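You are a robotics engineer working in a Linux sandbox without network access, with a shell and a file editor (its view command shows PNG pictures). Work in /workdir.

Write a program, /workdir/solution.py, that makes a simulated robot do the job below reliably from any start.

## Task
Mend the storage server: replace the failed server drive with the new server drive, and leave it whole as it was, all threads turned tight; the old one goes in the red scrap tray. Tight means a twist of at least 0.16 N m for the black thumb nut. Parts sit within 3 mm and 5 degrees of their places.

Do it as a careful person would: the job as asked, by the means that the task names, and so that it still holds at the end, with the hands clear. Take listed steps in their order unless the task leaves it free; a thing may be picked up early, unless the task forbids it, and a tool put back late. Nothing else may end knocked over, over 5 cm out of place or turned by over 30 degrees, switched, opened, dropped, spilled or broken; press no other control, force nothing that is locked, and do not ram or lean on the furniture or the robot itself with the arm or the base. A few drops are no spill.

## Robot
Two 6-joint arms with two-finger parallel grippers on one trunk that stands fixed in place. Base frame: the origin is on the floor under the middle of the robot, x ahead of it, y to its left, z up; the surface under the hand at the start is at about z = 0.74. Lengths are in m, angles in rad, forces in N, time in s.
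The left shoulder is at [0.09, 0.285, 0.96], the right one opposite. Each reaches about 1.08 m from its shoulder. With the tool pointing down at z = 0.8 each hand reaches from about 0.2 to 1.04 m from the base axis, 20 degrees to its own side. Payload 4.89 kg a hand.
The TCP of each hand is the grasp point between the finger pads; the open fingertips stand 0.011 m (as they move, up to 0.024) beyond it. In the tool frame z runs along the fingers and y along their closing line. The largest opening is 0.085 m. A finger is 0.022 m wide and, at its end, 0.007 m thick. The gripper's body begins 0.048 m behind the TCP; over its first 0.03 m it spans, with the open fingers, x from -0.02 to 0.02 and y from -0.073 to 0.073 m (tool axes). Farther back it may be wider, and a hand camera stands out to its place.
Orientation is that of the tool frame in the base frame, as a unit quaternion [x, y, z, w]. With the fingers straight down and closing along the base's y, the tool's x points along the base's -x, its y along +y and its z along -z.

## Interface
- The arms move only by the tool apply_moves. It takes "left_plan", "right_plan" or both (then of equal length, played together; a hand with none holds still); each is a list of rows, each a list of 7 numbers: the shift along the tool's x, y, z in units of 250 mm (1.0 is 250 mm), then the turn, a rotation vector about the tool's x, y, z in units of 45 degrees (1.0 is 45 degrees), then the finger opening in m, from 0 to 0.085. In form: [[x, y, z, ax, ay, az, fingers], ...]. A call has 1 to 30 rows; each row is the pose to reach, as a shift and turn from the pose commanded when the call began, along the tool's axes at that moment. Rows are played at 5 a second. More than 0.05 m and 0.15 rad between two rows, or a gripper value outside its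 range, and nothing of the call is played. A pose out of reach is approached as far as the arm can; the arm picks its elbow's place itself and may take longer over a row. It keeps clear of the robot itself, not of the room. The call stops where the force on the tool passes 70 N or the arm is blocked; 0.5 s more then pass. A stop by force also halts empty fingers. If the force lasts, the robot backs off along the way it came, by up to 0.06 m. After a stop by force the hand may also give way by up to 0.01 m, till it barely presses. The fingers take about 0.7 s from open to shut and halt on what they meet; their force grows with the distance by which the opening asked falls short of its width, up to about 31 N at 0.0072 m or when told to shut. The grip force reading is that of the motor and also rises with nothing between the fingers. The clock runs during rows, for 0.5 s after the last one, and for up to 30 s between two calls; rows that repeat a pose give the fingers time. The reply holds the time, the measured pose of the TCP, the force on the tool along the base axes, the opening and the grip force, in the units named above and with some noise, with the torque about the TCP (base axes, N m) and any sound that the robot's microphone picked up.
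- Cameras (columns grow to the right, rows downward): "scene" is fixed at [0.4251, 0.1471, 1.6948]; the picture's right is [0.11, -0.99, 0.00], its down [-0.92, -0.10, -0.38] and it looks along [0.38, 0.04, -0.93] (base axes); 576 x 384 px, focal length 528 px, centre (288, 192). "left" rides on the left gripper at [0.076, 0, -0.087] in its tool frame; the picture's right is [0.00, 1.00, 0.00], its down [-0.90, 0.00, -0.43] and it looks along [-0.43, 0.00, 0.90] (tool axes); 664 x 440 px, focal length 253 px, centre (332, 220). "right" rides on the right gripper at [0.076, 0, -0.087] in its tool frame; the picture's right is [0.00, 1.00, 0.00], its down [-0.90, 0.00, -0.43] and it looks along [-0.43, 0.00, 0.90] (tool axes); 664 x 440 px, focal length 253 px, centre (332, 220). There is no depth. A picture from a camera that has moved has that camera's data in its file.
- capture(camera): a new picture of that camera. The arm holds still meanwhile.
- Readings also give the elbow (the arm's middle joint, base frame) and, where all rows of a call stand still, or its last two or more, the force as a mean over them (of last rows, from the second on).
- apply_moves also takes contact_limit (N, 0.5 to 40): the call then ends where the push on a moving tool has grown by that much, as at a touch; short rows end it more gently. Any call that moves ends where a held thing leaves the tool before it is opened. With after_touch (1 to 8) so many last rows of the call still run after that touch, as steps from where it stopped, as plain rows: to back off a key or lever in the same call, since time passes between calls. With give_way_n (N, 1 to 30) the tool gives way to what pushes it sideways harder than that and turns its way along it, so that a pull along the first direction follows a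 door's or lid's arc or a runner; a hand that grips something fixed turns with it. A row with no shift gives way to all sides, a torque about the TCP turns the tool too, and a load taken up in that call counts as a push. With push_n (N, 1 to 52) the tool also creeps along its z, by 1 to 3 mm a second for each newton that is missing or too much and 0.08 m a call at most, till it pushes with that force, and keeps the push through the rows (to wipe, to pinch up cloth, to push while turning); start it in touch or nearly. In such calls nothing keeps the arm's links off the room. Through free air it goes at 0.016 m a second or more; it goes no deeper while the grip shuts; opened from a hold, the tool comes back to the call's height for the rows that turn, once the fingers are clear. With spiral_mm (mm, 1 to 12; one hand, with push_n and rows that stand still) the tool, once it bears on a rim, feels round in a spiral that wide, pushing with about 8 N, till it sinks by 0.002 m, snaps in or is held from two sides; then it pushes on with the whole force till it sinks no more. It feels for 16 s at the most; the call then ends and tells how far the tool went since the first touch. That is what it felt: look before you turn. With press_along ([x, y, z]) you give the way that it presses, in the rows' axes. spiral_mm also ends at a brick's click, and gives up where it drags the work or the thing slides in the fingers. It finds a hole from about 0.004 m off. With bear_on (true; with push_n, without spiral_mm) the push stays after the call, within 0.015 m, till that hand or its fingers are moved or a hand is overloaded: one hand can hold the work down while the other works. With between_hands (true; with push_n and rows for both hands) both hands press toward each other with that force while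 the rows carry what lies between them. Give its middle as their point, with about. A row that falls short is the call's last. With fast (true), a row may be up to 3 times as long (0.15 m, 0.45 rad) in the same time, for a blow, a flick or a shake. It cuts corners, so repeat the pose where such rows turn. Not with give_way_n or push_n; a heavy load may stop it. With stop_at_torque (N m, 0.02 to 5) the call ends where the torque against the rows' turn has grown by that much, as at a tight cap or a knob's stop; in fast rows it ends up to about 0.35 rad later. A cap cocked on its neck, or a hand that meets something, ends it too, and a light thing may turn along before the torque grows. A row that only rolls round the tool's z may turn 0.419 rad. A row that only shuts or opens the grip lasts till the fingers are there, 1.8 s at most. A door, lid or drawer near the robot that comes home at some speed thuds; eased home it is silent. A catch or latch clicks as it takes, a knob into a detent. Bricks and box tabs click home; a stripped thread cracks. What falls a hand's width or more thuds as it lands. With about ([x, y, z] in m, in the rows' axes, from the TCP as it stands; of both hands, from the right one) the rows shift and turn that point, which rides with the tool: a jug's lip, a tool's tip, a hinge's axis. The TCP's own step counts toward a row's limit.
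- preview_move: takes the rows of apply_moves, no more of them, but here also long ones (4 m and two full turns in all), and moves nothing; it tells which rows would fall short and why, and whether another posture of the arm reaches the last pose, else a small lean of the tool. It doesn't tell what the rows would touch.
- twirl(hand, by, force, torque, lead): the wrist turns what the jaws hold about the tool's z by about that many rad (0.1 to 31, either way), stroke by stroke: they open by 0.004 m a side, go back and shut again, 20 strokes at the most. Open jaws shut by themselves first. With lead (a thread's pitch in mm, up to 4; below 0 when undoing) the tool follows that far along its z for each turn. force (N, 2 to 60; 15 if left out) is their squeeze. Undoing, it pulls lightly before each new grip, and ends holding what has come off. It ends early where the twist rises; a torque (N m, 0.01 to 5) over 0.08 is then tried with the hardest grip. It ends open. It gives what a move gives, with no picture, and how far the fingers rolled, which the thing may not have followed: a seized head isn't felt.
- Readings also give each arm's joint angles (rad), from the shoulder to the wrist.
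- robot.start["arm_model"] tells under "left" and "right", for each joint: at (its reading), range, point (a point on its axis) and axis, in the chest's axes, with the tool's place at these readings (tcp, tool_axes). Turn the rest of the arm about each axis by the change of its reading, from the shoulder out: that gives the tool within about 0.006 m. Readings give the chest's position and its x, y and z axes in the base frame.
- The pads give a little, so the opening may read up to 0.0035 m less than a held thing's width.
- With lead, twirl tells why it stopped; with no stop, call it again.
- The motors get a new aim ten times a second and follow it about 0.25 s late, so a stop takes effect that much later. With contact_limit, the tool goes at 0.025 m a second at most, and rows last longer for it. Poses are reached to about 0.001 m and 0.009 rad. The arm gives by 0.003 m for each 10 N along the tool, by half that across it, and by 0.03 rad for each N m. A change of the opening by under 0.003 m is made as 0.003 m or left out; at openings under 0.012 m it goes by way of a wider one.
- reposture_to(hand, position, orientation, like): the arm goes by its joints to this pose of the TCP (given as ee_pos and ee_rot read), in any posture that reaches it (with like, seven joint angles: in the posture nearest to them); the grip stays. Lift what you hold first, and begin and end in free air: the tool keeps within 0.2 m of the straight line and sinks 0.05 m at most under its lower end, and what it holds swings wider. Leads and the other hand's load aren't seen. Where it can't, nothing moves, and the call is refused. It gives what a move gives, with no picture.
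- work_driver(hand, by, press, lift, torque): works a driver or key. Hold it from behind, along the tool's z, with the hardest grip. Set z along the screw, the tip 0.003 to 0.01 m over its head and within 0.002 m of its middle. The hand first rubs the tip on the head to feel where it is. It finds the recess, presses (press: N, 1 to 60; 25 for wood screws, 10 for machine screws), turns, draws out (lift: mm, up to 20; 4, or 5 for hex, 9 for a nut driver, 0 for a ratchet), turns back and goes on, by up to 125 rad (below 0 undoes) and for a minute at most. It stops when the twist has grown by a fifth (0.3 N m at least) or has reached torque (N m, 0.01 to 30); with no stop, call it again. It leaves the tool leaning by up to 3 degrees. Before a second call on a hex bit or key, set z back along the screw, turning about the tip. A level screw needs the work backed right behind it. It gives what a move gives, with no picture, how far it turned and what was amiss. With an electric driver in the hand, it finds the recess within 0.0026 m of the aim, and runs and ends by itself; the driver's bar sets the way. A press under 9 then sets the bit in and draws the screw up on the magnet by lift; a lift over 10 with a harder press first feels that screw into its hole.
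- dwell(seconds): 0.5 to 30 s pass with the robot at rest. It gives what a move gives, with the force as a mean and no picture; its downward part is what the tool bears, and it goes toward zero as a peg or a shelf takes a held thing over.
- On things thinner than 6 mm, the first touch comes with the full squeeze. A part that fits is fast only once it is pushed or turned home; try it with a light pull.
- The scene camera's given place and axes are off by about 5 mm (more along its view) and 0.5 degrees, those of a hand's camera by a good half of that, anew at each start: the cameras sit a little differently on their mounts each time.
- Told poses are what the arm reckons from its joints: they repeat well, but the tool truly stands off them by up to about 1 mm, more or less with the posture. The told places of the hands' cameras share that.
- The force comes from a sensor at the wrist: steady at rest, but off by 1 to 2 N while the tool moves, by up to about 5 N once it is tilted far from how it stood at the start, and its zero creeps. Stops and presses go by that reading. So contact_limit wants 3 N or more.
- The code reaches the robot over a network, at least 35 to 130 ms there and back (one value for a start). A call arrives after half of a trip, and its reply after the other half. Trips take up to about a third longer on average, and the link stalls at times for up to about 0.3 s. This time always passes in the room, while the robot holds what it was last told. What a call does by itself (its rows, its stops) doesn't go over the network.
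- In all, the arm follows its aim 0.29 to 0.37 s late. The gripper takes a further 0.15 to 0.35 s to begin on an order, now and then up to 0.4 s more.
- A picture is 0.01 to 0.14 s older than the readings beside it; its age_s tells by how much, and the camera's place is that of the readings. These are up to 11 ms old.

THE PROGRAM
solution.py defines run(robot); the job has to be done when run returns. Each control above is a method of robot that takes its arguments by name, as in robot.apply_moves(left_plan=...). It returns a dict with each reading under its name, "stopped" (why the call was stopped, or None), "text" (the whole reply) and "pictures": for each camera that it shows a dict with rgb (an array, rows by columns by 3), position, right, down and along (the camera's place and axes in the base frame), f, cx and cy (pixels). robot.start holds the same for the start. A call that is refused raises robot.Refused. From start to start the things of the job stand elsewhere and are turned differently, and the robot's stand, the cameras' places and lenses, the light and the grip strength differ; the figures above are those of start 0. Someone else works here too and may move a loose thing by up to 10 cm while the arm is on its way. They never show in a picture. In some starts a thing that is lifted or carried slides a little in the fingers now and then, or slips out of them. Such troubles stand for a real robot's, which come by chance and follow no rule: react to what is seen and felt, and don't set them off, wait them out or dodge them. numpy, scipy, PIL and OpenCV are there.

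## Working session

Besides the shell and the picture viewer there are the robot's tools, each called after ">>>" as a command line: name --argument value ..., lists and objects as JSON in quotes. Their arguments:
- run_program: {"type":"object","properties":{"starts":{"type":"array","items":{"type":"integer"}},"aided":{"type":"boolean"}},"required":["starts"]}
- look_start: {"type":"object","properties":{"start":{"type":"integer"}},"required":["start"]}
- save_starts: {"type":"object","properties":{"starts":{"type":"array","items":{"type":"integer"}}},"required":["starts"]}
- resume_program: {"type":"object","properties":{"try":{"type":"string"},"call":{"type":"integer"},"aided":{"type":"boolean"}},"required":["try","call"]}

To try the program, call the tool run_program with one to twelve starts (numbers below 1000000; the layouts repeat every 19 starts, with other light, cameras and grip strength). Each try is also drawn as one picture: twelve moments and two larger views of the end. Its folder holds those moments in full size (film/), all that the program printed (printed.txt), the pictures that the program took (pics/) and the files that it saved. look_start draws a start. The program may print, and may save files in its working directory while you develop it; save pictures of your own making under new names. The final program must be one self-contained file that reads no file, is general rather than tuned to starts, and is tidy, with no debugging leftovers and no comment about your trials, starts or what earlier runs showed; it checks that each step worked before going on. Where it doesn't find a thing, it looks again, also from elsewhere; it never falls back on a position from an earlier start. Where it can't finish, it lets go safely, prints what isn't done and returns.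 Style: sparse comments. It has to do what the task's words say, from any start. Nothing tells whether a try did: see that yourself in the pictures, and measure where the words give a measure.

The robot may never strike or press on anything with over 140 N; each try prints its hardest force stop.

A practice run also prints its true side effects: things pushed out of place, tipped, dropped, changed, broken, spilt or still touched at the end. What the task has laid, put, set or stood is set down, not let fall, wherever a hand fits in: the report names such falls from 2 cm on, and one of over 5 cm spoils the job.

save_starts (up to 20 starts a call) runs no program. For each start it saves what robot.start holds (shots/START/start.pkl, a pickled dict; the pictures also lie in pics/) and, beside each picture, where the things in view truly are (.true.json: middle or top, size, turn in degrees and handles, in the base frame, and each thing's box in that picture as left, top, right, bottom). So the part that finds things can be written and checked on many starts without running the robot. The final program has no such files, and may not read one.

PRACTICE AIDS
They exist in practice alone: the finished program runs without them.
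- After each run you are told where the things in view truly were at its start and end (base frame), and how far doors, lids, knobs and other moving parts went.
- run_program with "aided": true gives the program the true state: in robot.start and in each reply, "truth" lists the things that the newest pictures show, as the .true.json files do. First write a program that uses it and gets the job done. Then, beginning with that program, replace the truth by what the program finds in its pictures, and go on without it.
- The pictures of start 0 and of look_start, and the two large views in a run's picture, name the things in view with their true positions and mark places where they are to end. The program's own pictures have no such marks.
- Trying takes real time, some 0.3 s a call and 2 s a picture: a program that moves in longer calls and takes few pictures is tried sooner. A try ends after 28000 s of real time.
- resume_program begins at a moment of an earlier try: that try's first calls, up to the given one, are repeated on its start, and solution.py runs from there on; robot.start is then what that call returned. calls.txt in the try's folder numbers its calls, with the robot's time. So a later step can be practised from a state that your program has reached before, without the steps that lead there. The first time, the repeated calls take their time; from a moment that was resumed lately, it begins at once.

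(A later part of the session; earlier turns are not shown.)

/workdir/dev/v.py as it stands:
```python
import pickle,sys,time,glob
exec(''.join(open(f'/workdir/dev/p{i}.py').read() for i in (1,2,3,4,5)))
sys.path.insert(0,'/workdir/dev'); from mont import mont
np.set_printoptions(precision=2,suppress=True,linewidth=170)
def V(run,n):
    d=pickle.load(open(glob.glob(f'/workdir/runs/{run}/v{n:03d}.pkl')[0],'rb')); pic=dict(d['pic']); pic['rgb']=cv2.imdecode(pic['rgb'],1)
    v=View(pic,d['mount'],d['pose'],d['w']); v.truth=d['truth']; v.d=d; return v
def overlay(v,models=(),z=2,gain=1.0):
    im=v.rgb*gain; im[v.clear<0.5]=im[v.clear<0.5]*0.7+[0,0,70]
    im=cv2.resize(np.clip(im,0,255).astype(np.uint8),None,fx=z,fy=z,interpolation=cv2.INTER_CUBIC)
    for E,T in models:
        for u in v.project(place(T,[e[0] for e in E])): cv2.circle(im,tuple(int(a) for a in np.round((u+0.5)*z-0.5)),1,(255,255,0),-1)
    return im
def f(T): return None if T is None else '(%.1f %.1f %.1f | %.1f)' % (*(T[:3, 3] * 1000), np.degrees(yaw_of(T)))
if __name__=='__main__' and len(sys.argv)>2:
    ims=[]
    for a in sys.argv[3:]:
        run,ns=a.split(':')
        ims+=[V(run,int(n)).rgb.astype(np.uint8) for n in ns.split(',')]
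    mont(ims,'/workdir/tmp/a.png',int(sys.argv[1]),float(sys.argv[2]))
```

```bash
cd /workdir; cat dev/p3.py
```

```text
# Heights over the bench, and sizes. The server's frame lies in the middle of its hood's top, y along it.
BENCH = 0.74
SERVER_TOP, HOOD_HEIGHT = 0.118, 0.048
NUT_HEIGHT, NUT_COLLAR, NUT_RADIUS, COLLAR_RADIUS = 0.018, 0.005, 0.0117, 0.006
KNURL = UP * (NUT_COLLAR + NUT_HEIGHT) / 2
STUDS, BAYS, BAY_TOP = (0.07, -0.07), (0.045, 0.015, -0.015, -0.045), -0.008
DRIVE_LENGTH, SPARE_TOP, TRAY_FLOOR, TRAY_RIM = 0.1, 0.104, 0.004, 0.028
DRIVE_SIZE, DRIVE_MIDDLE = (0.07, 0.0094, DRIVE_LENGTH), -UP * DRIVE_LENGTH / 2
TRAY_HALF = (0.075, 0.06)
PITCH, THREAD = 0.0008, 0.005
VENT_PITCH = 0.006
ALL_YAWS = np.radians(np.arange(-90, 90, 6))

Part = namedtuple('Part', 'name half bottom top colour', defaults=[None])
NUT = Part('nut', (NUT_RADIUS, NUT_RADIUS), 0, NUT_HEIGHT)
HOOD = Part('hood', (0.05, 0.084), -HOOD_HEIGHT, 0)
FAILED = Part('failed drive', (0.035, 0.005), -DRIVE_LENGTH, 0, 'red')
SPARE = FAILED._replace(name='new drive', colour='green')
SERVER = Part('server', HOOD.half, -SERVER_TOP, 0)
HANDLE = Part('handle', (0.008, 0.027), 0, 0.02)

HOOD_EDGES = outline(0, 0, 0, 0.05, 0.084, (14, 20), 'grey', 0) + [
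    e for x in (-0.03, 0.03) for k in range(-8, 9)
    for e in outline(x, VENT_PITCH * k, 0, 0.011, 0.001, (3, 1), 'grey', -1, limit=0.0025)]
HOOD_PATTERN = ('white', (0.056, 0.09), [
    (0, 0, 0.056, 0.09, 0.4), (0, 0, 0.05, 0.084, 1), (0, 0, 0.009, 0.027, 0.1),
    (0.03, 0, 0.011, 0.05, 0.65), (-0.03, 0, 0.011, 0.05, 0.65),
    (0, 0.07, 0.012, None, 0.55), (0, -0.07, 0.012, None, 0.55)])
HOLDER_PATTERN = ('green', (0.072, 0.054), [(0, 0, 0.06, 0.0425, 1), (0, 0, 0.035, 0.012, 0.7)])
STRIP_PATTERN = ('green', (0.036, 0.0075), [(0, 0, 0.03, 0.0042, 1), (0, 0, 0.006, 0.003, 0.5)])
TRAY_PATTERN = ('red', (0.087, 0.072), [(0, 0, *TRAY_HALF, 1)])
TRAY_EDGES = outline(0, 0, 0, *TRAY_HALF, (15, 12), 'red', 1)
NUT_PATTERN = ('lit', (0.021, 0.021), [(0, 0, 0.021, 0.021, 1), (0, 0, 0.0135, None, 0)])
NUT_HULLS = [[(radius * np.cos(a), radius * np.sin(a), z) for a in np.arange(24) * PI / 12 for z in ends]
             for radius, ends in ((NUT_RADIUS, (NUT_COLLAR, NUT_HEIGHT)), (COLLAR_RADIUS, (0, NUT_COLLAR)))]
# A nut comes to rest upright, upside down, on collar and knurl, or on its side: (tilt, heading).
NUT_POSTURES = [(0, 0), (PI, 0)] + [(tilt, k * PI / 18) for tilt in (0.72, PI / 2) for k in range(36)]


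def strip_edges(y=0.0, z=0.0, channel='green'):
    return outline(0, y, z, 0.0302, 0.0042, (12, 4), channel, 1)


def nut_edges(view, T):
    """The outline of an upright nut (frame at its foot): far half of the top, near half of the knurl's base."""
    camera = place(np.linalg.inv(T), view.camera()[:3, 3])
    towards = np.arctan2(camera[1], camera[0])
    half = np.linspace(-1.45, 1.45, 21)
    return (arc(0, 0, NUT_HEIGHT, NUT_RADIUS, towards + PI + half, 'lit', -1)
            + arc(0, 0, NUT_COLLAR, NUT_RADIUS, towards + half, 'lit', -1))


def like(T, reference):
    """T, turned by half a turn if that brings it nearer to the reference."""
    return T if abs(wrap(yaw_of(T) - yaw_of(reference))) <= PI / 2 else T @ frame(yaw=PI)


def attempts(guess):
    """Search windows (radius, yaws), first the near one."""
    yield 0.012, yaw_of(guess) + np.radians(np.arange(-6, 7, 3))
    yield 0.13, yaw_of(guess) + ALL_YAWS


def fit_hood(view, T, freedom):
    T, share = fit([view], HOOD_EDGES, T, freedom)
    for _ in range(3):
        # The vents repeat, so the fit may have caught the wrong ones.
        shift = max(range(-12, 13), key=lambda k: support(view, HOOD_EDGES, T @ frame((0, k * VENT_PITCH, 0))))
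        if shift == 0:
            break
        T, share = fit([view], HOOD_EDGES, T @ frame((0, shift * VENT_PITCH, 0)), freedom, (0.002, 0.001))
    return T, share


def see_hood(view, guess, freedom=FREE):
    best, most = fit_hood(view, guess, freedom)
    slope = frame(-guess[:3, 3]) @ guess @ frame(yaw=-yaw_of(guess))
    for radius, yaws in attempts(guess):
        if most > 0.86:
            break
        for _, T in search(view, HOOD_PATTERN, guess[:3, 3], radius, yaws, 0.002, 2, slope):
            T, share = fit_hood(view, T, freedom)
            if share > most:
                best, most = T, share
    return best if most > 0.75 else None


def see_server(view, guess):
    """The closed server, whose height is known."""
    hood = see_hood(view, guess, LEVEL)
    return None if hood is None else at_height(hood, guess[2, 3])


def see_case(view, guess, bays=BAYS):
    """The open server, by the strips of the drives in these bays and by its rim."""
    pattern = ('vivid', (0.04, 0.08), [(0, y, 0.03, 0.0042, 1) for y in bays])
    strips = [e for y in bays for e in strip_edges(y, BAY_TOP, 'vivid')]
    rim = outline(0, 0, -HOOD_HEIGHT, 0.0501, 0.0842, (8, 12), 'grey', 0)
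    for radius, yaws in attempts(guess):
        fits = [fit([view], strips, T @ frame((x, 0, -BAY_TOP)), LEVEL, (0.003, 0.002, 0.001))
                for _, T in search(view, pattern, guess[:3, 3] + BAY_TOP * UP, radius, yaws, 0.0015, 3)
                for x in (0, -0.004, 0.004)]
        for T, share in sorted(fits, key=lambda m: -m[1]):
            if share > 0.55 and agreement(view, rim, T, 0.002) > 0.3 and abs(T[2, 3] - guess[2, 3]) < 0.005:
                return at_height(T, guess[2, 3])
    return None


def see_strip(view, guess, radius):
    yaws = yaw_of(guess) + np.radians(np.arange(-9, 10, 3))
    for score, T in search(view, STRIP_PATTERN, guess[:3, 3], radius, yaws, 0.001):
        T, share = fit([view], strip_edges(), T, FLAT, (0.003, 0.002, 0.001))
        if score > 0.4 and share > 0.6:
            return T
    return None


def holders(view, centre, radius, yaws):
    """Places where the new drive may stand, as (score, frame of its top)."""
    found = []
    for score, T in search(view, HOLDER_PATTERN, centre - (SPARE_TOP - 0.006) * UP, radius, yaws, 0.003, 3):
        T = raised(T, SPARE_TOP - 0.006)
        strips = search(view, STRIP_PATTERN, T[:3, 3], 0.015, yaw_of(T) + np.radians([-8, -4, 0, 4, 8]), 0.0015)
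        found += [((score + more) / 2, top) for more, top in strips]
    return sorted(found, key=lambda m: -m[0])


def see_spare(view, guess):
    found = see_strip(view, guess, 0.008)
    if found is None:
        for score, T in holders(view, guess[:3, 3], 0.13, yaw_of(guess) + ALL_YAWS):
            found = see_strip(view, T, 0.005) if score > 0.45 else None
            if found is not None:
                break
    return found


def see_tray(view, guess):
    """The tray by its rim, whatever lies in it."""
    starts = [guess]
    for yaws in np.array_split(yaw_of(guess) + ALL_YAWS, 5):
        starts += [T for _, T in search(view, TRAY_PATTERN, guess[:3, 3], 0.13, yaws, 0.003, 3)]
    rim = [0.96 * e[0] for e in TRAY_EDGES]
    fits = [fit([view], TRAY_EDGES, T, FLAT, (0.012, 0.008, 0.004, 0.002)) for T in starts]
    trays = [T for T, share in fits if share > 0.55 and view.mean('red', place(T, rim)) > 20]
    return max(trays, key=lambda T: support(view, TRAY_EDGES, T, 0.002), default=None)


def see_nut(view, guess):
    """An upright nut close to the guess."""
    for score, match in search(view, NUT_PATTERN, guess[:3, 3] + KNURL, 0.01, [0], 0.0015):
        for T in (frame(-KNURL) @ match, frame(guess[:3, 3])):
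            T, share = fit([view], nut_edges(view, T), T, (0.03, 0.03) + (1e-5,) * 4, (0.004, 0.002, 0.001))
            if score > 0.45 and share > 0.65:
                return T
    return None


def underside(nut):
    return place(nut, NUT_HULLS)[..., 2].min()


def shows_mark(view, top):
    """Whether this face bears the white line of a nut's top."""
    rings = [[(r * np.cos(a), r * np.sin(a), 0) for a in np.arange(36) * PI / 18] for r in (0.004, 0.006, 0.008)]
    white = view.sample(view.channels['white'], view.project(place(top, rings)))
    return np.median(white.max(1)) - np.median(white) > 50


def nut_posture(views, point):
    """How a nut lies near this point of a level surface, by its silhouettes; returns (likeness, frame)."""
    plane, step, size = frame(point + KNURL), 0.0005, 54
    sights = []
    for view in views:
        lit, seen = view.plan_view(view.channels['lit'], plane, (0.037, 0.037), step)
        if seen.mean() > 0.3:
            dark = np.clip((0.6 - lit / (np.percentile(lit[seen], 70) + 1)) / 0.12, -1, 1)
            sights.append((view.camera()[:3, 3], np.float32(dark * seen), np.float32(seen)))
    best = (0.0, None)
    for tilt, heading in NUT_POSTURES if len(sights) > 1 else []:
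        T = frame(point, heading) @ twist([0, 0, 0, 0, tilt, 0]) @ frame(-KNURL)
        T = raised(T, point[2] - underside(T))
        match, weight = 0, 0
        for eye, dark, seen in sights:
            shape = np.zeros((2 * size + 1, 2 * size + 1), np.float32)
            for rays in place(T, NUT_HULLS) - eye:
                cast = eye + rays * (plane[2, 3] - eye[2]) / rays[:, 2:] - point
                cv2.fillConvexPoly(shape, cv2.convexHull(np.int32(np.round(cast[:, 1::-1] / step + size))), 1)
            around = cv2.dilate(shape, np.ones((13, 13), np.uint8))
            match = match + cv2.matchTemplate(dark, 2 * shape - around, cv2.TM_CCORR)
            weight = weight + np.maximum(cv2.matchTemplate(seen, around, cv2.TM_CCORR), 0.6 * around.sum())
        likeness = match / weight
        if likeness.max() > best[0]:
            shift = np.subtract(np.unravel_index(likeness.argmax(), likeness.shape), len(likeness) // 2) * step
            best = (likeness.max(), frame((*shift, 0)) @ T)
    likeness, T = best
    if T is not None and abs(T[2, 2]) > 0.99:
        top = frame((*T[:2, 3], point[2] + NUT_HEIGHT))
        upright = sum(shows_mark(view, top) for view in views) >= 2
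        T = raised(top, -NUT_HEIGHT) if upright else top @ twist([0, 0, 0, PI, 0, 0])
    return likeness, T


def dark_spots(views, centre):
    """Points of the level surface through the centre where something like a nut shows."""
    spots = []
    for view in views:
        for score, T in search(view, NUT_PATTERN, centre + KNURL, 0.2, [0], 0.002, 6):
            point = T[:3, 3] - KNURL
            if score > 0.4 and all(np.linalg.norm(point - other) > 0.008 for other in spots):
                spots.append(point)
    return spots


def stud_is_bare(view, server, stud):
    ring = [(0.007 * np.cos(a), stud + 0.007 * np.sin(a), 0.02) for a in np.arange(12) * PI / 6]
    sheet = [(x, 0.9 * stud, 0) for x in (-0.04, -0.03, -0.02, 0.02, 0.03, 0.04)]
    return view.mean('lit', place(server, ring)) > 0.4 * view.mean('lit', place(server, sheet))


def strip_colour(view, T):
    points = place(T, [(x, 0, 0) for x in np.linspace(-0.028, 0.028, 29)])
    return next((colour for colour in ('red', 'green') if view.mean(colour, points) > 20), None)


def redness(view, T, half):
    """The share of red in a level patch, as far as it is in view."""
    red, seen = view.plan_view(view.channels['red'] - 0.25 * view.channels['grey'], T, half, 0.002)
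    return np.mean(red[seen] > 5) if seen.mean() > 0.2 else 1.0


def tray_is_there(view, tray):
    return redness(view, tray, (0.072, 0.057)) > 0.85


def tray_is_empty(view, tray):
    return redness(view, raised(tray, TRAY_FLOOR + 0.01 - TRAY_RIM), (0.05, 0.035)) > 0.75


def held_nut(view, guess):
    """The nut between the fingers; the picture tells its shift along the tool's x, the height is taken as given."""
    rim = [e for e in nut_edges(view, guess) if abs(e[2][0]) > 0.6]
    T, share = fit([view], rim, guess, (0.005,) + (1e-5,) * 5, (0.006, 0.003, 0.0015))
    return T if share > 0.5 else None


def held_drive(view, guess):
    """A drive pinched by its faces (frame at its top), seen on its edge."""
    near = np.sign(place(np.linalg.inv(guess), view.camera()[:3, 3])[0])
    x, half = 0.035 * near, 0.0047
    model = strip_edges() + edge((x, -half, -DRIVE_LENGTH), (x, half, -DRIVE_LENGTH), (0, 0, -1), 4, 'grey', -1)
    for s in (-1, 1):
        model += edge((x, s * half, -0.02), (x, s * half, -DRIVE_LENGTH), (0, s, 0), 12, 'grey', -1)
    T, share = fit([view], model, guess, (0.01, 0.0005, 0.01, 0.01, 0.1, 0.005), (0.012, 0.008, 0.004, 0.002, 0.001))
    return T if share > 0.6 else None


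def drive_marks(colour):
    """Strip, circuit board and label, as (frame on the drive, half size, channel). The label faces -y."""
    label = [(-0.0175, 0.0165, 'red'), (-0.0635, 0.0295, 'white')] if colour == 'red' else [(-0.047, 0.046, 'white')]
    return [(frame(), (0.0302, 0.0042), colour), (twist([0, 0.0047, -0.0715, -PI / 2, 0, 0]), (0.032, 0.0225), 'blue'),
            *((twist([0, -0.0047, z, PI / 2, 0, 0]), (0.033, half), channel) for z, half, channel in label)]


def drive_edges(colour, boxes, view, T):
    """What a camera sees of a drive among boxes: the marks turned towards it, and the silhouette."""
    eye = place(np.linalg.inv(T), view.camera()[:3, 3])
    model = []
    for mark, half, channel in drive_marks(colour):
        if place(np.linalg.inv(mark), eye)[2] > 0.2 * np.linalg.norm(eye):
            for point, along, outward, *rest in outline(0, 0, 0, *half, (6, 1 + int(140 * half[1])), channel, 1):
                model.append((place(mark, point), mark[:3, :3] @ along, mark[:3, :3] @ outward, *rest))
    size = np.diag(DRIVE_SIZE) / 2
    for axis, i, j in product(range(3), (-1, 1), (-1, 1)):
        a, b = i * size[axis - 1], j * size[axis - 2]
        middle = DRIVE_MIDDLE + a + b
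        if (eye - middle) @ a * ((eye - middle) @ b) < 0:
            model += edge(middle - size[axis], middle + size[axis], 0.7 * np.sign(a + b),
                          1 + int(70 * DRIVE_SIZE[axis]), 'lit', -1)
    seen = unhidden(place(T, [e[0] for e in model]), view.camera()[:3, 3], boxes)
    return list(compress(model, seen)) or model[:1]


def loose_drive(views, colour, guess, boxes, plausible):
    """A drive with a strip of this colour, however it lies, as (score, frame); plausible(frame, slack) limits where."""
    model, marks = partial(drive_edges, colour, boxes), drive_marks(colour)

    def score(T, span=0.001):
        found = [find_edges(view, model, T, span) for view in views]
        return sum((len(match[0]) + good) / 2 - 0.36 * seen for match, good, seen in found)

    def refine(starts):
        fits = [fit(views, model, T, FREE, (0.012, 0.008, 0.005, 0.003, 0.002, 0.001))[0] for T in starts]
        return [T for T in fits if plausible(T, 0.004)]
    starts = [guess]
    for mark, half, channel in marks + [(*marks[0][:2], 'lit')]:
        sightings = [(view.camera()[:3, 3], T) for view in views for quad in quadrilaterals(view, channel)
                     for T in rectangles(view, quad, half)]
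        starts += [T @ np.linalg.inv(mark) for T in triangulated(sightings)]
    starts = sorted((T for T in starts if plausible(T, 0.02)), key=lambda T: -score(T, 0.004))
    best = max(refine(starts[:40]), key=score, default=None)
    if best is None:
        return 0, None
    flips = [best @ twist([0, 0, z, *turn]) for z, turn in ((-0.094, (0, PI, 0)), (-0.1, (PI, 0, 0)), (0, (0, 0, PI)))]
    best = max([best] + refine(flips), key=score)
    return score(best), best


def calibrate(views, hood, mount, height):
    """Finds how the camera sits on the hand from several views of the hood; returns the hood's frame."""
    matches = []
    for view in views:
        T = see_hood(view, hood)
        if T is not None:
            matches.append((view, find_edges(view, HOOD_EDGES, like(T, hood), 0.001)[0]))
    if len(matches) < len(views) - 1:
        return None
    start = frame((*hood[:2, 3], height), yaw_of(hood))

    def residual(x):
        T = start @ frame(x[:3], x[3])
        return np.concatenate([soften(misfit(v, m, T, x[4:]), 0.5) for v, m in matches]
                              + [x[4:] / 0.005, 3 * soften(x[2:3] / 0.001, 1.0)])
    x = least_squares(residual, np.r_[np.zeros(4), mount], x_scale=0.001).x
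    T = start @ frame(x[:3], x[3])
    if max(np.median(np.abs(misfit(v, m, T, x[4:]))) for v, m in matches) > 0.5:
        return None
    mount[:] = x[4:]
    return T


class Floor:
    """Where the bench is bare, judged by its colour."""
    STEP, HALF = 0.005, (0.4, 0.5)

    def __init__(self, views, origin):
        self.origin = origin
        xs, ys = (np.arange(-round(h / self.STEP), round(h / self.STEP) + 1) * self.STEP for h in self.HALF)
        self.points = np.stack(np.meshgrid(xs + origin[0], ys + origin[1], indexing='ij'), -1)
        bare = np.zeros(self.points.shape[:2], bool)
        near = np.linalg.norm(self.points - origin[:2], axis=-1) < 0.25
        for view in views:
            image, seen = view.plan_view(cv2.GaussianBlur(view.rgb, (0, 0), 1.0), frame(origin), self.HALF, self.STEP)
            total = image.sum(-1) + 1
            hue = image[..., ::2] / total[..., None]
            lit = seen & near & (total > 120)
            if lit.sum() < 100:
                continue
            counts, *bins = np.histogram2d(*hue[lit].T, bins=50, range=[(0, 0.3), (0.3, 0.7)])
            if counts.max() < 5:
                continue
            peak = np.unravel_index(cv2.GaussianBlur(counts, (0, 0), 1.5).argmax(), counts.shape)
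            alike = np.linalg.norm(hue - [b[k] + (b[1] - b[0]) / 2 for b, k in zip(bins, peak)], axis=-1) < 0.04
            level = total / np.median(total[alike & lit])
            bare |= seen & alike & (level > 0.5) & (level < 1.7)
        self.bare = cv2.medianBlur(bare.astype(np.uint8), 3)

    def is_bare(self, point):
        return self.bare.flat[np.linalg.norm(self.points - point[:2], axis=-1).argmin()]

    def room(self, boxes):
        """Distance of each point from the nearest thing or edge."""
        bare = self.bare.copy()
        for T, half, _ in boxes:
            local = (self.points - T[:2, 3]) @ frame(yaw=yaw_of(T))[:2, :2]
            bare[np.all(np.abs(local) < half, -1)] = 0
        bare[[0, -1]] = bare[:, [0, -1]] = 0
        return cv2.distanceTransform(bare, cv2.DIST_L2, 5) * self.STEP

    def places(self, boxes, half, yaws, margin, near):
        """Frames on the bench for a footprint, the roomiest (up to the margin) and nearest first."""
        room = self.room(boxes)
        ticks = np.arange(-20, 21) * self.STEP
        cells = np.stack(np.meshgrid(ticks, ticks, indexing='ij'), -1)
        cost = 0.03 * np.linalg.norm(self.points - near[:2], axis=-1) + 0.02 * self.points[..., 0]
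        merits = []
        for rank, yaw in enumerate(yaws):
            footprint = np.all(np.abs(cells @ frame(yaw=yaw)[:2, :2]) <= half, -1)
            left = cv2.erode(room, footprint.astype(np.uint8))
            merits.append(np.where(left > 0.3 * margin, np.minimum(left, margin) - cost - 0.0002 * rank, -np.inf))
        merits = np.array(merits)[:, ::2, ::2]
        for index in np.argsort(-merits, axis=None)[:np.isfinite(merits).sum()]:
            k, i, j = np.unravel_index(index, merits.shape)
            yield frame((*self.points[2 * i, 2 * j], self.origin[2]), yaws[k])
```

```bash
cd /workdir; for s in 60 61; do echo == $s; dev/L 037_start$s 99 160 200 | grep -v "move<rise\|move<travel" | awk '!/posture/ || ($0 ~ / 0\.[3-9][0-9] /)' | head -50; done; python3 dev/v.py 2 1 037_start58:37,38,39,40
```

```text
== 60
 99 405 r jaws<break_loose<unscrew (672.2 -60.8 884.9 | -129.4) F [-0.4 0.1 0. ] w 23.2 g 37 HELD b nut [-0. -0. 18.] tilt 0
 100 410 r move<break_loose<unscrew (671.7 -61.3 885.1 | 34.4) F [ 0.1 -0.5 0.1] w 23.2 g 37 HELD b nut [-0. 0. 18.] tilt 0
 101 415 r move<break_loose<unscrew (672.4 -61.1 885.6 | 168.6) F [ 3.5 0.7 -0.5] w 23.2 g 36 HELD b nut [-0. -0. 18.] tilt 0
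 102 416 r jaws<break_loose<unscrew (671.5 -61.1 886.4 | 168.6) F [-0.6 0. -0.2] w 40.3 g 0
 103 421 r move<break_loose<unscrew (672.0 -61.1 886.1 | 10.9) F [-0.2 0.3 -0.4] w 40.3 g 0
 104 423 r move<break_loose<unscrew (672.0 -61.1 886.1 | -3.6) F [-0.4 0.2 -0.3] w 40.3 g 0
 105 492 r twirl<unscrew<nut_off (672.7 -61.4 888.3 | 166.0) F [ 0. 0.2 -0.3] w 35.3 g 0 fingers rolled: -15.533
 106 555 r twirl<unscrew<nut_off (671.9 -60.8 890.4 | 165.6) F [-0.3 0.4 -0.3] w 35.3 g 0 fingers rolled: -12.566
 107 587 r twirl<unscrew<nut_off (672.0 -60.9 896.6 | 165.6) F [-0.5 0. -0.6] w 23.2 g 37 HELD b nut [ 0. 0. 20.] tilt 1 fingers rolled: -6.283 stopped: it has come off its thread and is still held
 108 589 r move<is_caught<unscrew (671.9 -60.7 908.7 | 165.6) F [-0.2 0.3 -0.6] w 23.2 g 37 HELD b nut [ 0. 0. 20.] tilt 1
 113 597 r jaws<release<back_off (667.2 -63.6 929.8 | 158.5) F [ 0. 0.3 -0.6] w 14.8 g 0
 115 600 LOOK v029 nut(636 -98 749|248) tray(690 -174 754|1)
 117 604 LOOK v030 
 119 606 LOOK v031 
 121 610 LOOK v032 
 121 610 posture [645.2 -97.6 739.3] 0.43 (646.7 -86.6 751.0 | -90.0) tilt 90
 121 610 posture [701.2 -93.6 739.3] 0.32 (696.7 -103.6 751.0 | -0.0) tilt 90
 121 610 posture [ 637.2 -103.6 739.3] 0.43 (647.2 -87.1 751.0 | -90.0) tilt 90
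 121 610 posture [ 719.2 -105.6 739.3] 0.37 (728.2 -104.1 751.0 | 180.0) tilt 90
 124 629 LOOK v033 
 126 632 LOOK v034 
 128 634 LOOK v035 
 130 638 LOOK v036 
 130 638 posture [719.3 -41.6 857.3] 0.32 (718.4 -50.9 861.3 | 50.0) tilt 41
 130 638 posture [637.3 -99.6 739.3] 0.40 (637.1 -94.6 743.3 | -120.0) tilt 41
 130 638 posture [ 627.3 -101.6 739.3] 0.46 (627.8 -97.6 751.0 | -90.0) tilt 90
 130 638 posture [ 387.3 -205.6 739.3] 0.36 (389.3 -215.1 751.0 | 90.0) tilt 90
 130 638 posture [ 619.3 -109.6 739.3] 0.49 (627.3 -97.1 751.0 | -90.0) tilt 90
 133 660 LOOK v037 
 135 664 LOOK v038 
 137 666 LOOK v039 
 139 669 LOOK v040 
 139 669 posture [835.2 171. 739.3] 0.30 (822.3 188.3 751.0 | -50.0) tilt 90
 142 689 LOOK v041 
 144 692 LOOK v042 
 146 694 LOOK v043 
 148 698 LOOK v044 
 148 698 posture [607.2 364.5 739.3] 0.59 (605.2 355.0 751.0 | 90.0) tilt 90
 148 698 posture [633.2 356.5 739.3] 0.57 (632.2 352.1 751.0 | 80.0) tilt 90
 151 715 LOOK v045 
 153 719 LOOK v046 
 155 721 LOOK v047 
 157 725 LOOK v048 
 157 725 posture [827.1 39.8 739.3] 0.51 (831.6 58.6 751.0 | -100.0) tilt 90
 157 725 posture [639.1 -98.2 739.3] 0.49 (636.6 -90.6 743.3 | -90.0) tilt 41
 160 745 LOOK v049 
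== 61
 102 554 l jaws<release<back_off (488.1 -26.5 929.4 | 65.9) F [ 0.6 0.2 -0.4] w 14.8 g 0
 105 562 LOOK v025 server(568 62 804|-33) nut(487 -28 749|21)
 107 566 LOOK v026 
 109 568 LOOK v027 
 111 571 LOOK v028 
 111 571 posture [490. -28.4 740.3] 0.53 (487.5 -27.9 740.3 | -0.0) tilt 0
 111 571 posture [392. 131.6 740.3] 0.43 (390.0 135.6 758.3 | -180.0) tilt 180
 111 571 posture [390. 11.6 740.3] 0.36 (382.5 21.6 752.0 | -0.0) tilt 90
 111 571 posture [396. 51.6 740.3] 0.30 (382.5 41.6 752.0 | -0.0) tilt 90
 111 571 posture [ 380. -164.4 740.3] 0.34 (390.0 -154.4 758.3 | -180.0) tilt 180
 111 571 posture [678. -52.4 740.3] 0.36 (686.0 -44.0 752.0 | -80.0) tilt 90
 111 571 posture [ 394. -150.4 740.3] 0.43 (390.0 -149.4 758.3 | -180.0) tilt 180
 111 571 posture [688. -52.4 740.3] 0.34 (680.1 -43.5 752.0 | -70.0) tilt 90
 111 571 posture [394. -98.4 740.3] 0.39 (390.0 -97.4 758.3 | -180.0) tilt 180
 111 571 posture [390. 153.6 740.3] 0.42 (389.0 143.6 758.3 | -180.0) tilt 180
 114 590 LOOK v029 
 116 594 LOOK v030 
 118 596 LOOK v031 
 120 600 LOOK v032 
 120 600 posture [490. -22.3 740.3] 0.52 (487.0 -27.3 740.3 | -0.0) tilt 0
 120 600 posture [522. 221.7 740.3] 0.36 (521.0 236.6 752.0 | -100.0) tilt 90
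 120 600 posture [390. 203.7 740.3] 0.35 (391.0 191.7 752.0 | 90.0) tilt 90
 120 600 posture [390. 235.7 740.3] 0.37 (391.0 225.2 752.0 | 90.0) tilt 90
 120 600 posture [390. -58.3 740.3] 0.38 (382.2 -64.3 752.0 | 10.0) tilt 90
 120 600 posture [478. -26.3 740.3] 0.50 (487.0 -27.3 740.3 | -0.0) tilt 0
 120 600 posture [530. 223.7 740.3] 0.31 (522.0 236.1 752.0 | -100.0) tilt 90
 120 600 posture [392. 35.7 740.3] 0.36 (391.0 32.2 752.0 | 90.0) tilt 90
 120 600 posture [392. 13.7 740.3] 0.36 (391.0 -5.8 752.0 | 90.0) tilt 90
 120 600 posture [392. -8.3 740.3] 0.36 (389.5 -17.8 758.3 | -180.0) tilt 180
 120 600 posture [390. 303.7 740.3] 0.40 (382.2 308.2 752.0 | -10.0) tilt 90
 123 618 LOOK v033 
 125 621 LOOK v034 
 127 623 LOOK v035 
 129 627 LOOK v036 
 129 627 posture [492. -26.8 740.3] 0.54 (487.5 -27.3 740.3 | -0.0) tilt 0
 132 644 LOOK v037 
 134 647 LOOK v038 
 136 649 LOOK v039 
 138 652 LOOK v040 
 138 652 posture [743.2 330.5 740.3] 0.39 (734.3 337.7 752.0 | -30.0) tilt 90
 138 652 posture [699.2 330.5 740.3] 0.36 (689.8 337.7 752.0 | -30.0) tilt 90
 138 652 posture [653.2 330.5 740.3] 0.33 (644.8 337.7 752.0 | -30.0) tilt 90
 138 652 posture [691.2 332.5 740.3] 0.37 (688.9 336.4 752.0 | -20.0) tilt 90
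 138 652 posture [735.2 332.5 740.3] 0.39 (734.3 337.7 752.0 | -30.0) tilt 90
 141 670 LOOK v041 
 143 673 LOOK v042 
 145 675 LOOK v043 
 147 679 LOOK v044 
 147 679 posture [489.6 -28.4 740.3] 0.65 (487.6 -27.4 740.3 | -0.0) tilt 0
 147 679 posture [393.6 5.6 740.3] 0.35 (390.1 -4.4 758.3 | -180.0) tilt 180
```

View /workdir/tmp/a.png

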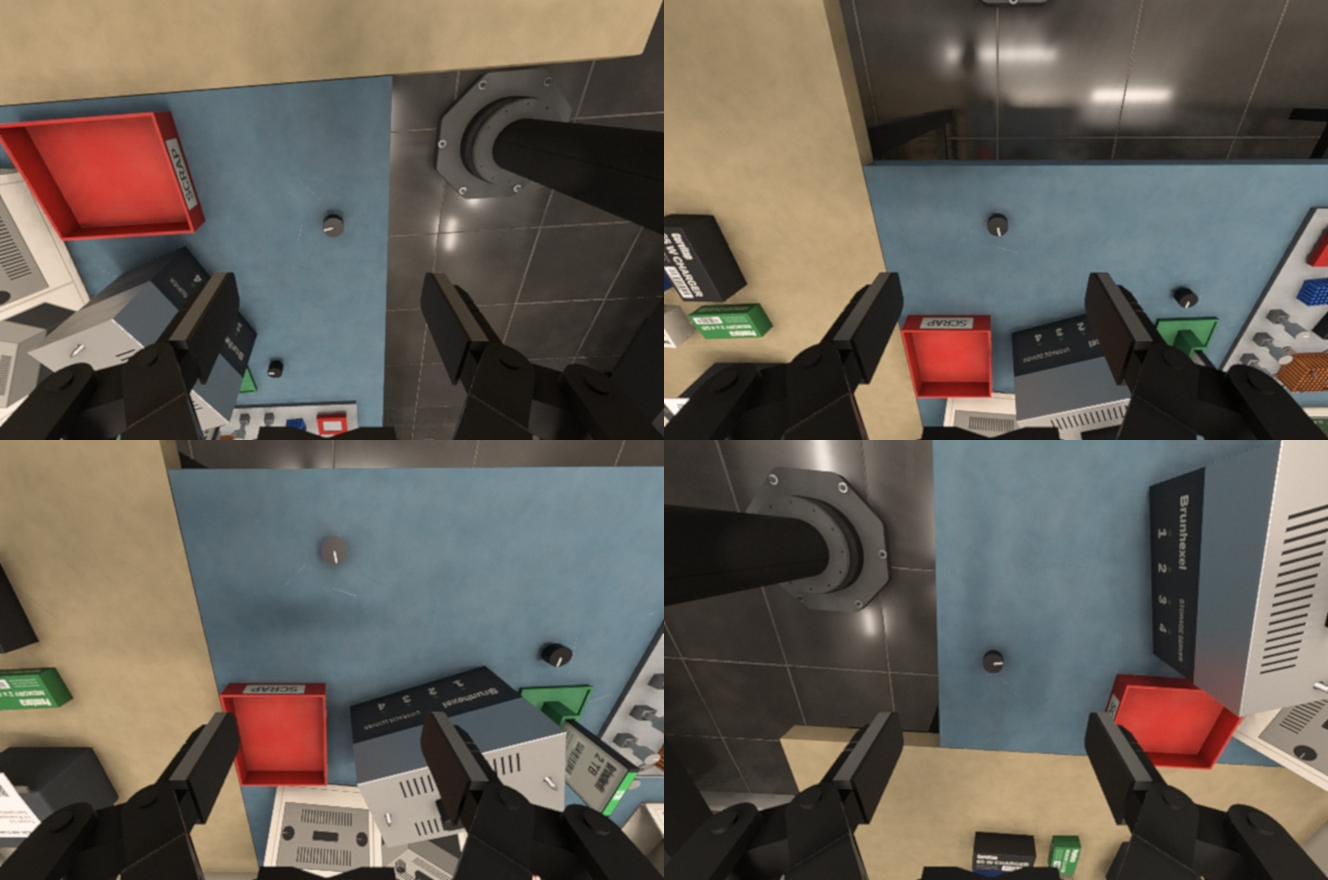

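```bash
cd /workdir; cat dev/p2.py; cat dev/v.py
```

```text
class View:
    """One picture. `mount` is the camera's correction, shared with its arm and refined in place."""

    def __init__(self, picture, mount=None, tool_pose=None, opening=0.085):
        self.rgb = picture['rgb'].astype(np.float32)
        self.f = picture['f']
        self.centre = np.array([picture['cx'], picture['cy']]) - 0.5
        self.told = frame(picture['position'] if tool_pose is None else place(tool_pose, CAMERA))
        self.told[:3, :3] = np.column_stack([picture[k] for k in ('right', 'down', 'along')])
        self.mount = np.zeros(6) if mount is None else mount
        self.tool = tool_pose
        r, g, b = cv2.split(self.rgb)
        green, red = g - (r + b) / 2, r - (g + b) / 2
        white = self.rgb.min(-1)
        self.channels = {'grey': (r + g + b) / 3, 'white': white, 'lit': 2 * self.rgb.max(-1) - white,
                         'green': green, 'red': red, 'blue': -green - red, 'vivid': np.maximum(green, red)}
        self.clear = np.ones(r.shape, np.float32)
        if tool_pose is not None:
            self.mask_gripper(opening)

    def camera(self, mount=None):
        return self.told @ twist(self.mount if mount is None else mount)

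    def project(self, points, mount=None):
        C = self.camera(mount)
        local = (points - C[:3, 3]) @ C[:3, :3]
        return self.centre + self.f * local[..., :2] / np.maximum(local[..., 2:], 1e-3)

    def mask_gripper(self, opening):
        half, tip = opening / 2, finger_tip(opening)
        boxes = [(0.012, half - 0.001, half + 0.009, tip - 0.04, tip),
                 (0.009, half + 0.006, half + 0.017, tip - 0.04, tip - 0.012),
                 (0.02, half * 0.75, half + 0.012, -0.06, tip - 0.042),
                 (0.012, half * 0.75, half + 0.028, -0.06, tip - 0.04),
                 (0.012, half * 0.4, 0.045 + half * 0.7, -0.075, tip - 0.055),
                 (0.022, 0, 0.04, -0.085, -0.058)]
        margin = 5 if self.mount.any() else 21
        for side in (-1, 1):
            for x, y0, y1, z0, z1 in boxes:
                self.mask(place(self.tool, [(a, side * b, c) for a in (-x, x) for b in (y0, y1) for c in (z0, z1)]))
        self.clear = cv2.erode(self.clear, np.ones((margin, margin), np.uint8))

    def mask(self, points):
        cv2.fillConvexPoly(self.clear, cv2.convexHull(self.project(points).astype(np.int32)), 0)

    def without(self, solids):
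        view = copy.copy(self)
        view.clear = self.clear.copy()
        for points in solids:
            view.mask(points)
        return view

    def sample(self, image, pixels):
        pixels = np.asarray(pixels, np.float32)
        flat = pixels.reshape(-1, pixels.shape[-2], 2)
        values = cv2.remap(image, flat, None, cv2.INTER_LINEAR, borderValue=0)
        return values.reshape(pixels.shape[:-1] + image.shape[2:])

    def plan_view(self, image, T, half, step):
        """The image as it lies on the xy plane of T (rows along x), and where it is seen."""
        xs, ys = (np.arange(-round(h / step), round(h / step) + 1) * step for h in half)
        grid = np.stack([*np.meshgrid(xs, ys, indexing='ij'), np.zeros((len(xs), len(ys)))], -1)
        pixels = self.project(place(T, grid))
        return self.sample(image, pixels), self.sample(self.clear, pixels) > 0.99

    def mean(self, channel, points):
        pixels = self.project(np.asarray(points))
        seen = self.sample(self.clear, pixels) > 0.99
        return np.median(self.sample(self.channels[channel], pixels)[seen]) if seen.sum() > 2 else np.nan


def finger_tip(opening):
    return np.interp(opening, [0, 0.025, 0.045, 0.07, 0.085], [0.024, 0.0235, 0.0215, 0.016, 0.011])


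def edge(start, end, outward, count, channel, sign, limit=1.0):
    """Samples of a straight edge; sign 1 is brighter inside, -1 darker inside, 0 either."""
    start, end = np.array(start, float), np.array(end, float)
    along = (end - start) / np.linalg.norm(end - start)
    return [(start + (end - start) * t, along, np.array(outward, float), channel, sign, limit)
            for t in (np.arange(count) + 1) / (count + 1)]


def outline(x, y, z, hx, hy, counts, channel, sign, limit=1.0):
    edges = []
    for s in (-1, 1):
        edges += edge((x - hx, y + s * hy, z), (x + hx, y + s * hy, z), (0, s, 0), counts[0], channel, sign, limit)
        edges += edge((x + s * hx, y - hy, z), (x + s * hx, y + hy, z), (s, 0, 0), counts[1], channel, sign)
    return edges


def arc(x, y, z, radius, angles, channel, sign):
    return [(np.array([x + radius * c, y + radius * s, z]), np.array([-s, c, 0]), np.array([c, s, 0]),
             channel, sign, 1.0) for c, s in zip(np.cos(angles), np.sin(angles))]


def find_edges(view, model, T, span):
    """Looks across each model edge for the picture's edge; also counts the edges that agree and those in view."""
    model = [e for e in (model(view, T) if callable(model) else model) if e[5] >= span]
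    points, along, outward, channel, sign, _ = (np.array(column) for column in zip(*model))
    at = view.project(place(T, points))
    tangent = view.project(place(T, points + 1e-4 * along)) - at
    tangent /= np.linalg.norm(tangent, axis=1, keepdims=True)
    normal = tangent[:, ::-1] * [1, -1]
    scale = np.sum((view.project(place(T, points + 1e-4 * outward)) - at) * normal, 1) / 1e-4
    normal *= np.sign(scale)[:, None]
    reach = np.clip(np.abs(scale) * span, 1.6, 24)
    offsets = np.arange(-np.ceil(reach.max()) - 1.5, np.ceil(reach.max()) + 1.6, 0.5)
    line = at[:, None] + offsets[:, None] * normal[:, None]
    profile = np.zeros(line.shape[:2])
    for name in set(channel):
        rows = channel == name
        profile[rows] = np.mean([view.sample(view.channels[name], line[rows] + k * tangent[rows, None])
                                 for k in (-1, 0, 1)], 0)
    drop = profile[:, :-3] - profile[:, 3:]
    drop = np.where(sign[:, None] == 0, np.abs(drop), drop * sign[:, None])
    offsets = (offsets[:-3] + offsets[3:]) / 2
    clear = view.sample(view.clear, line) > 0.99
    peak = np.zeros_like(drop, bool)
    peak[:, 1:-1] = (drop[:, 1:-1] >= drop[:, :-2]) & (drop[:, 1:-1] > drop[:, 2:])
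    near = np.abs(offsets) / reach[:, None]
    merit = drop * (1 - 0.5 * near ** 2) * (peak & (near <= 1) & clear[:, :-3] & clear[:, 3:])
    best = np.clip(merit.argmax(1), 1, len(offsets) - 2)
    rows = np.arange(len(best))
    seen = view.sample(view.clear, at) > 0.99
    found = seen & (merit[rows, best] > 6)
    a, b, c = (drop[rows, best + k] for k in (-1, 0, 1))
    shift = offsets[best] + 0.25 * (a - c) / np.minimum(a - 2 * b + c, -1e-6)
    pixels = at + shift[:, None] * normal
    return (points[found], pixels[found], normal[found]), np.sum(found & (np.abs(shift) < 0.8)), seen.sum()


def agreement(view, model, T, span=0.001):
    _, good, seen = find_edges(view, model, T, span)
    return good / max(seen, 0.25 * len(model(view, T) if callable(model) else model))


def support(view, model, T, span=0.001):
    _, good, seen = find_edges(view, model, T, span)
    return 2 * good - seen


def misfit(view, match, T, mount=None):
    points, pixels, normals = match
    return np.sum((view.project(place(T, points), mount) - pixels) * normals, 1)


def soften(residual, scale):
    return scale * np.sign(residual) * np.sqrt(np.log1p((residual / scale) ** 2))


FLAT = (0.03, 0.03, 1e-5, 1e-5, 1e-5, 0.2)
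LEVEL = (0.03, 0.03, 0.002, 1e-5, 1e-5, 0.2)
FREE = (0.03, 0.03, 0.02, 0.1, 0.1, 0.2)


def fit(views, model, guess, freedom=FLAT, spans=(0.006, 0.004, 0.002, 0.001)):
    """Refines a pose on the edges of the views; returns it with the share of edges that agree."""
    freedom = np.array(freedom)
    x = np.zeros(6)
    for span in spans:
        T = guess @ twist(x * freedom)
        matches = [find_edges(v, model, T, span)[0] for v in views]
        scale = max(0.4, span * 400)

        def residual(values):
            moved = guess @ twist(values * freedom)
            return np.concatenate([soften(misfit(v, m, moved), scale) for v, m in zip(views, matches)] + [values])
        x = least_squares(residual, x, method='lm', max_nfev=100).x
    T = guess @ twist(x * freedom)
    return T, np.mean([agreement(v, model, T, spans[-1]) for v in views])


def quadrilaterals(view, channel):
    """The corners, clockwise, of four-sided patches that stand out in a channel."""
    image = cv2.resize(view.channels[channel], None, fx=2, fy=2, interpolation=cv2.INTER_CUBIC)
    found = []
    for level in 12 * 1.17 ** np.arange(19):
        for contour in cv2.findContours(np.uint8(image > level), cv2.RETR_LIST, cv2.CHAIN_APPROX_SIMPLE)[0]:
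            area = -cv2.contourArea(contour, oriented=True)
            if area > 500:
                quad = cv2.approxPolyDP(cv2.convexHull(contour), 0.13 * np.sqrt(area), True)
                if len(quad) == 4 and 0.72 < area / cv2.contourArea(quad) < 1.3:
                    quad = quad[:, 0] / 2 - 0.25
                    if all(np.abs(np.sort(quad, 0) - np.sort(other, 0)).max() > 1.5 for other in found):
                        found.append(quad)
    return found


def rectangles(view, quad, half):
    """The frames at which a rectangle of this half size would look like the quadrilateral; also level ones."""
    points = np.array([(-1, -1, 0), (-1, 1, 0), (1, 1, 0), (1, -1, 0)]) * (*half, 0)
    C = view.camera()
    for k in range(4):
        pixels = (np.roll(quad, k, 0) - view.centre) / view.f
        _, turns, shifts, errors = cv2.solvePnPGeneric(points, pixels, np.eye(3), None, flags=cv2.SOLVEPNP_IPPE)
        for turn, shift, error in zip(turns, shifts, np.ravel(errors)):
            if error * view.f < 2.5:
                yield C @ twist(np.r_[shift[:, 0], turn[:, 0]])
        rays = np.c_[pixels, np.ones(4)] @ C[:3, :3].T
        rays /= -rays[:, 2:]
        seen, true = (rays - rays.mean(0))[:, :2] @ (1, 1j), points[:, :2] @ (1, 1j)
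        ratio = np.vdot(true, seen) / np.vdot(true, true)
        if np.abs(seen / ratio - true).max() < 0.004:
            yield frame(C[:3, 3] + rays.mean(0) / abs(ratio), np.angle(ratio))


def triangulated(sightings):
    """Frames, each seen from an eye, moved along their lines of sight to where others cross these."""
    eyes = np.array([eye for eye, _ in sightings])
    rays = np.array([T[:3, 3] - eye for eye, T in sightings])
    for (eye, T), ray in zip(sightings, rays):
        normals = np.cross(ray, rays)
        size = np.linalg.norm(normals, axis=1) + 1e-9
        own, other = (np.sum(np.cross(eyes - eye, r) * normals, 1) / size ** 2 - 1 for r in (rays, ray))
        crossing = (np.abs(np.sum((eyes - eye) * normals, 1)) < 0.003 * size) & (np.hypot(own, other) < 0.25)
        yield frame(ray * (np.median(own[crossing]) if crossing.any() else 0)) @ T


def unhidden(points, eye, boxes):
    """Which points the eye sees past upright boxes (frame, half size, top)."""
    free = np.ones(len(points), bool)
    for T, half, top in boxes:
        local = np.linalg.inv(frame((*T[:2, 3], 0), yaw_of(T)))
        start, rays = place(local, eye), place(local, points) - place(local, eye) + 1e-9
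        bounds = (np.array([(-half[0], -half[1], 0), (*half, top - 0.003)])[:, None] - start) / rays
        free &= bounds.min(0).max(1) > np.minimum(bounds.max(0).min(1), 1)
    return free


def draw(patches, xs, ys, step):
    image = np.zeros((len(xs), len(ys)), np.float32)
    for x, y, hx, hy, value in patches:
        if hy is None:
            inside = hx - np.hypot(xs[:, None] - x, ys - y)
        else:
            inside = np.minimum(hx - abs(xs[:, None] - x), hy - abs(ys - y))
        image += np.clip(inside / step + 0.5, 0, 1) * (value - image)
    return image


def search(view, pattern, centre, radius, yaws, step, count=1, slope=np.eye(4)):
    """The best matches of a flat pattern around a point, as (score, frame), best first."""
    channel, half, patches = pattern
    xs, ys = (np.arange(-round(h / step), round(h / step) + 1) * step for h in half)
    template = cv2.GaussianBlur(draw(patches, xs, ys, step), (0, 0), 1.0)
    apart = min(half)
    found = []
    for yaw in yaws:
        T = frame(centre) @ slope @ frame(yaw=yaw)
        image, seen = view.plan_view(view.channels[channel], T, np.add(half, radius), step)
        if not seen.any():
            continue
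        image[~seen] = np.median(image[seen])
        image = cv2.GaussianBlur(image, (0, 0), 1.0)
        score = cv2.matchTemplate(image, template, cv2.TM_CCOEFF_NORMED)
        middle = np.s_[len(xs) // 2:len(xs) // 2 + score.shape[0], len(ys) // 2:len(ys) // 2 + score.shape[1]]
        level, square, share = (cv2.blur(a, template.shape[::-1])[middle] for a in (image, image ** 2, 1.0 * seen))
        spread = np.sqrt(np.maximum(square - level ** 2, 0))
        score *= spread / np.hypot(spread, 5) * np.clip(share * 2, 0, 1)
        for _ in range(count):
            i, j = np.unravel_index(score.argmax(), score.shape)
            offset = np.subtract((i, j), np.array(score.shape) // 2) * step
            found.append((score[i, j], T @ frame((*offset, 0))))
            cv2.circle(score, (int(j), int(i)), int(apart / step), -1, -1)
    best = []
    for score, T in sorted(found, key=lambda m: -m[0]):
        if all(gap(T, other) > apart for _, other in best):
            best.append((score, T))
    return best[:count]
import pickle,sys,time,glob
exec(''.join(open(f'/workdir/dev/p{i}.py').read() for i in (1,2,3,4,5)))
sys.path.insert(0,'/workdir/dev'); from mont import mont
np.set_printoptions(precision=2,suppress=True,linewidth=170)
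def V(run,n):
    d=pickle.load(open(glob.glob(f'/workdir/runs/{run}/v{n:03d}.pkl')[0],'rb')); pic=dict(d['pic']); pic['rgb']=cv2.imdecode(pic['rgb'],1)
    v=View(pic,d['mount'],d['pose'],d['w']); v.truth=d['truth']; v.d=d; return v
def overlay(v,models=(),z=2,gain=1.0):
    im=v.rgb*gain; im[v.clear<0.5]=im[v.clear<0.5]*0.7+[0,0,70]
    im=cv2.resize(np.clip(im,0,255).astype(np.uint8),None,fx=z,fy=z,interpolation=cv2.INTER_CUBIC)
    for E,T in models:
        for u in v.project(place(T,[e[0] for e in E])): cv2.circle(im,tuple(int(a) for a in np.round((u+0.5)*z-0.5)),1,(255,255,0),-1)
    return im
def f(T): return None if T is None else '(%.1f %.1f %.1f | %.1f)' % (*(T[:3, 3] * 1000), np.degrees(yaw_of(T)))
if __name__=='__main__' and len(sys.argv)>2:
    ims=[]
    for a in sys.argv[3:]:
        run,ns=a.split(':')
        ims+=[V(run,int(n)).rgb.astype(np.uint8) for n in ns.split(',')]
    mont(ims,'/workdir/tmp/a.png',int(sys.argv[1]),float(sys.argv[2]))
```

```bash
cd /workdir; python3 dev/v.py 2 1 037_start60:29,30,31,32
```

```text
(no output)
```

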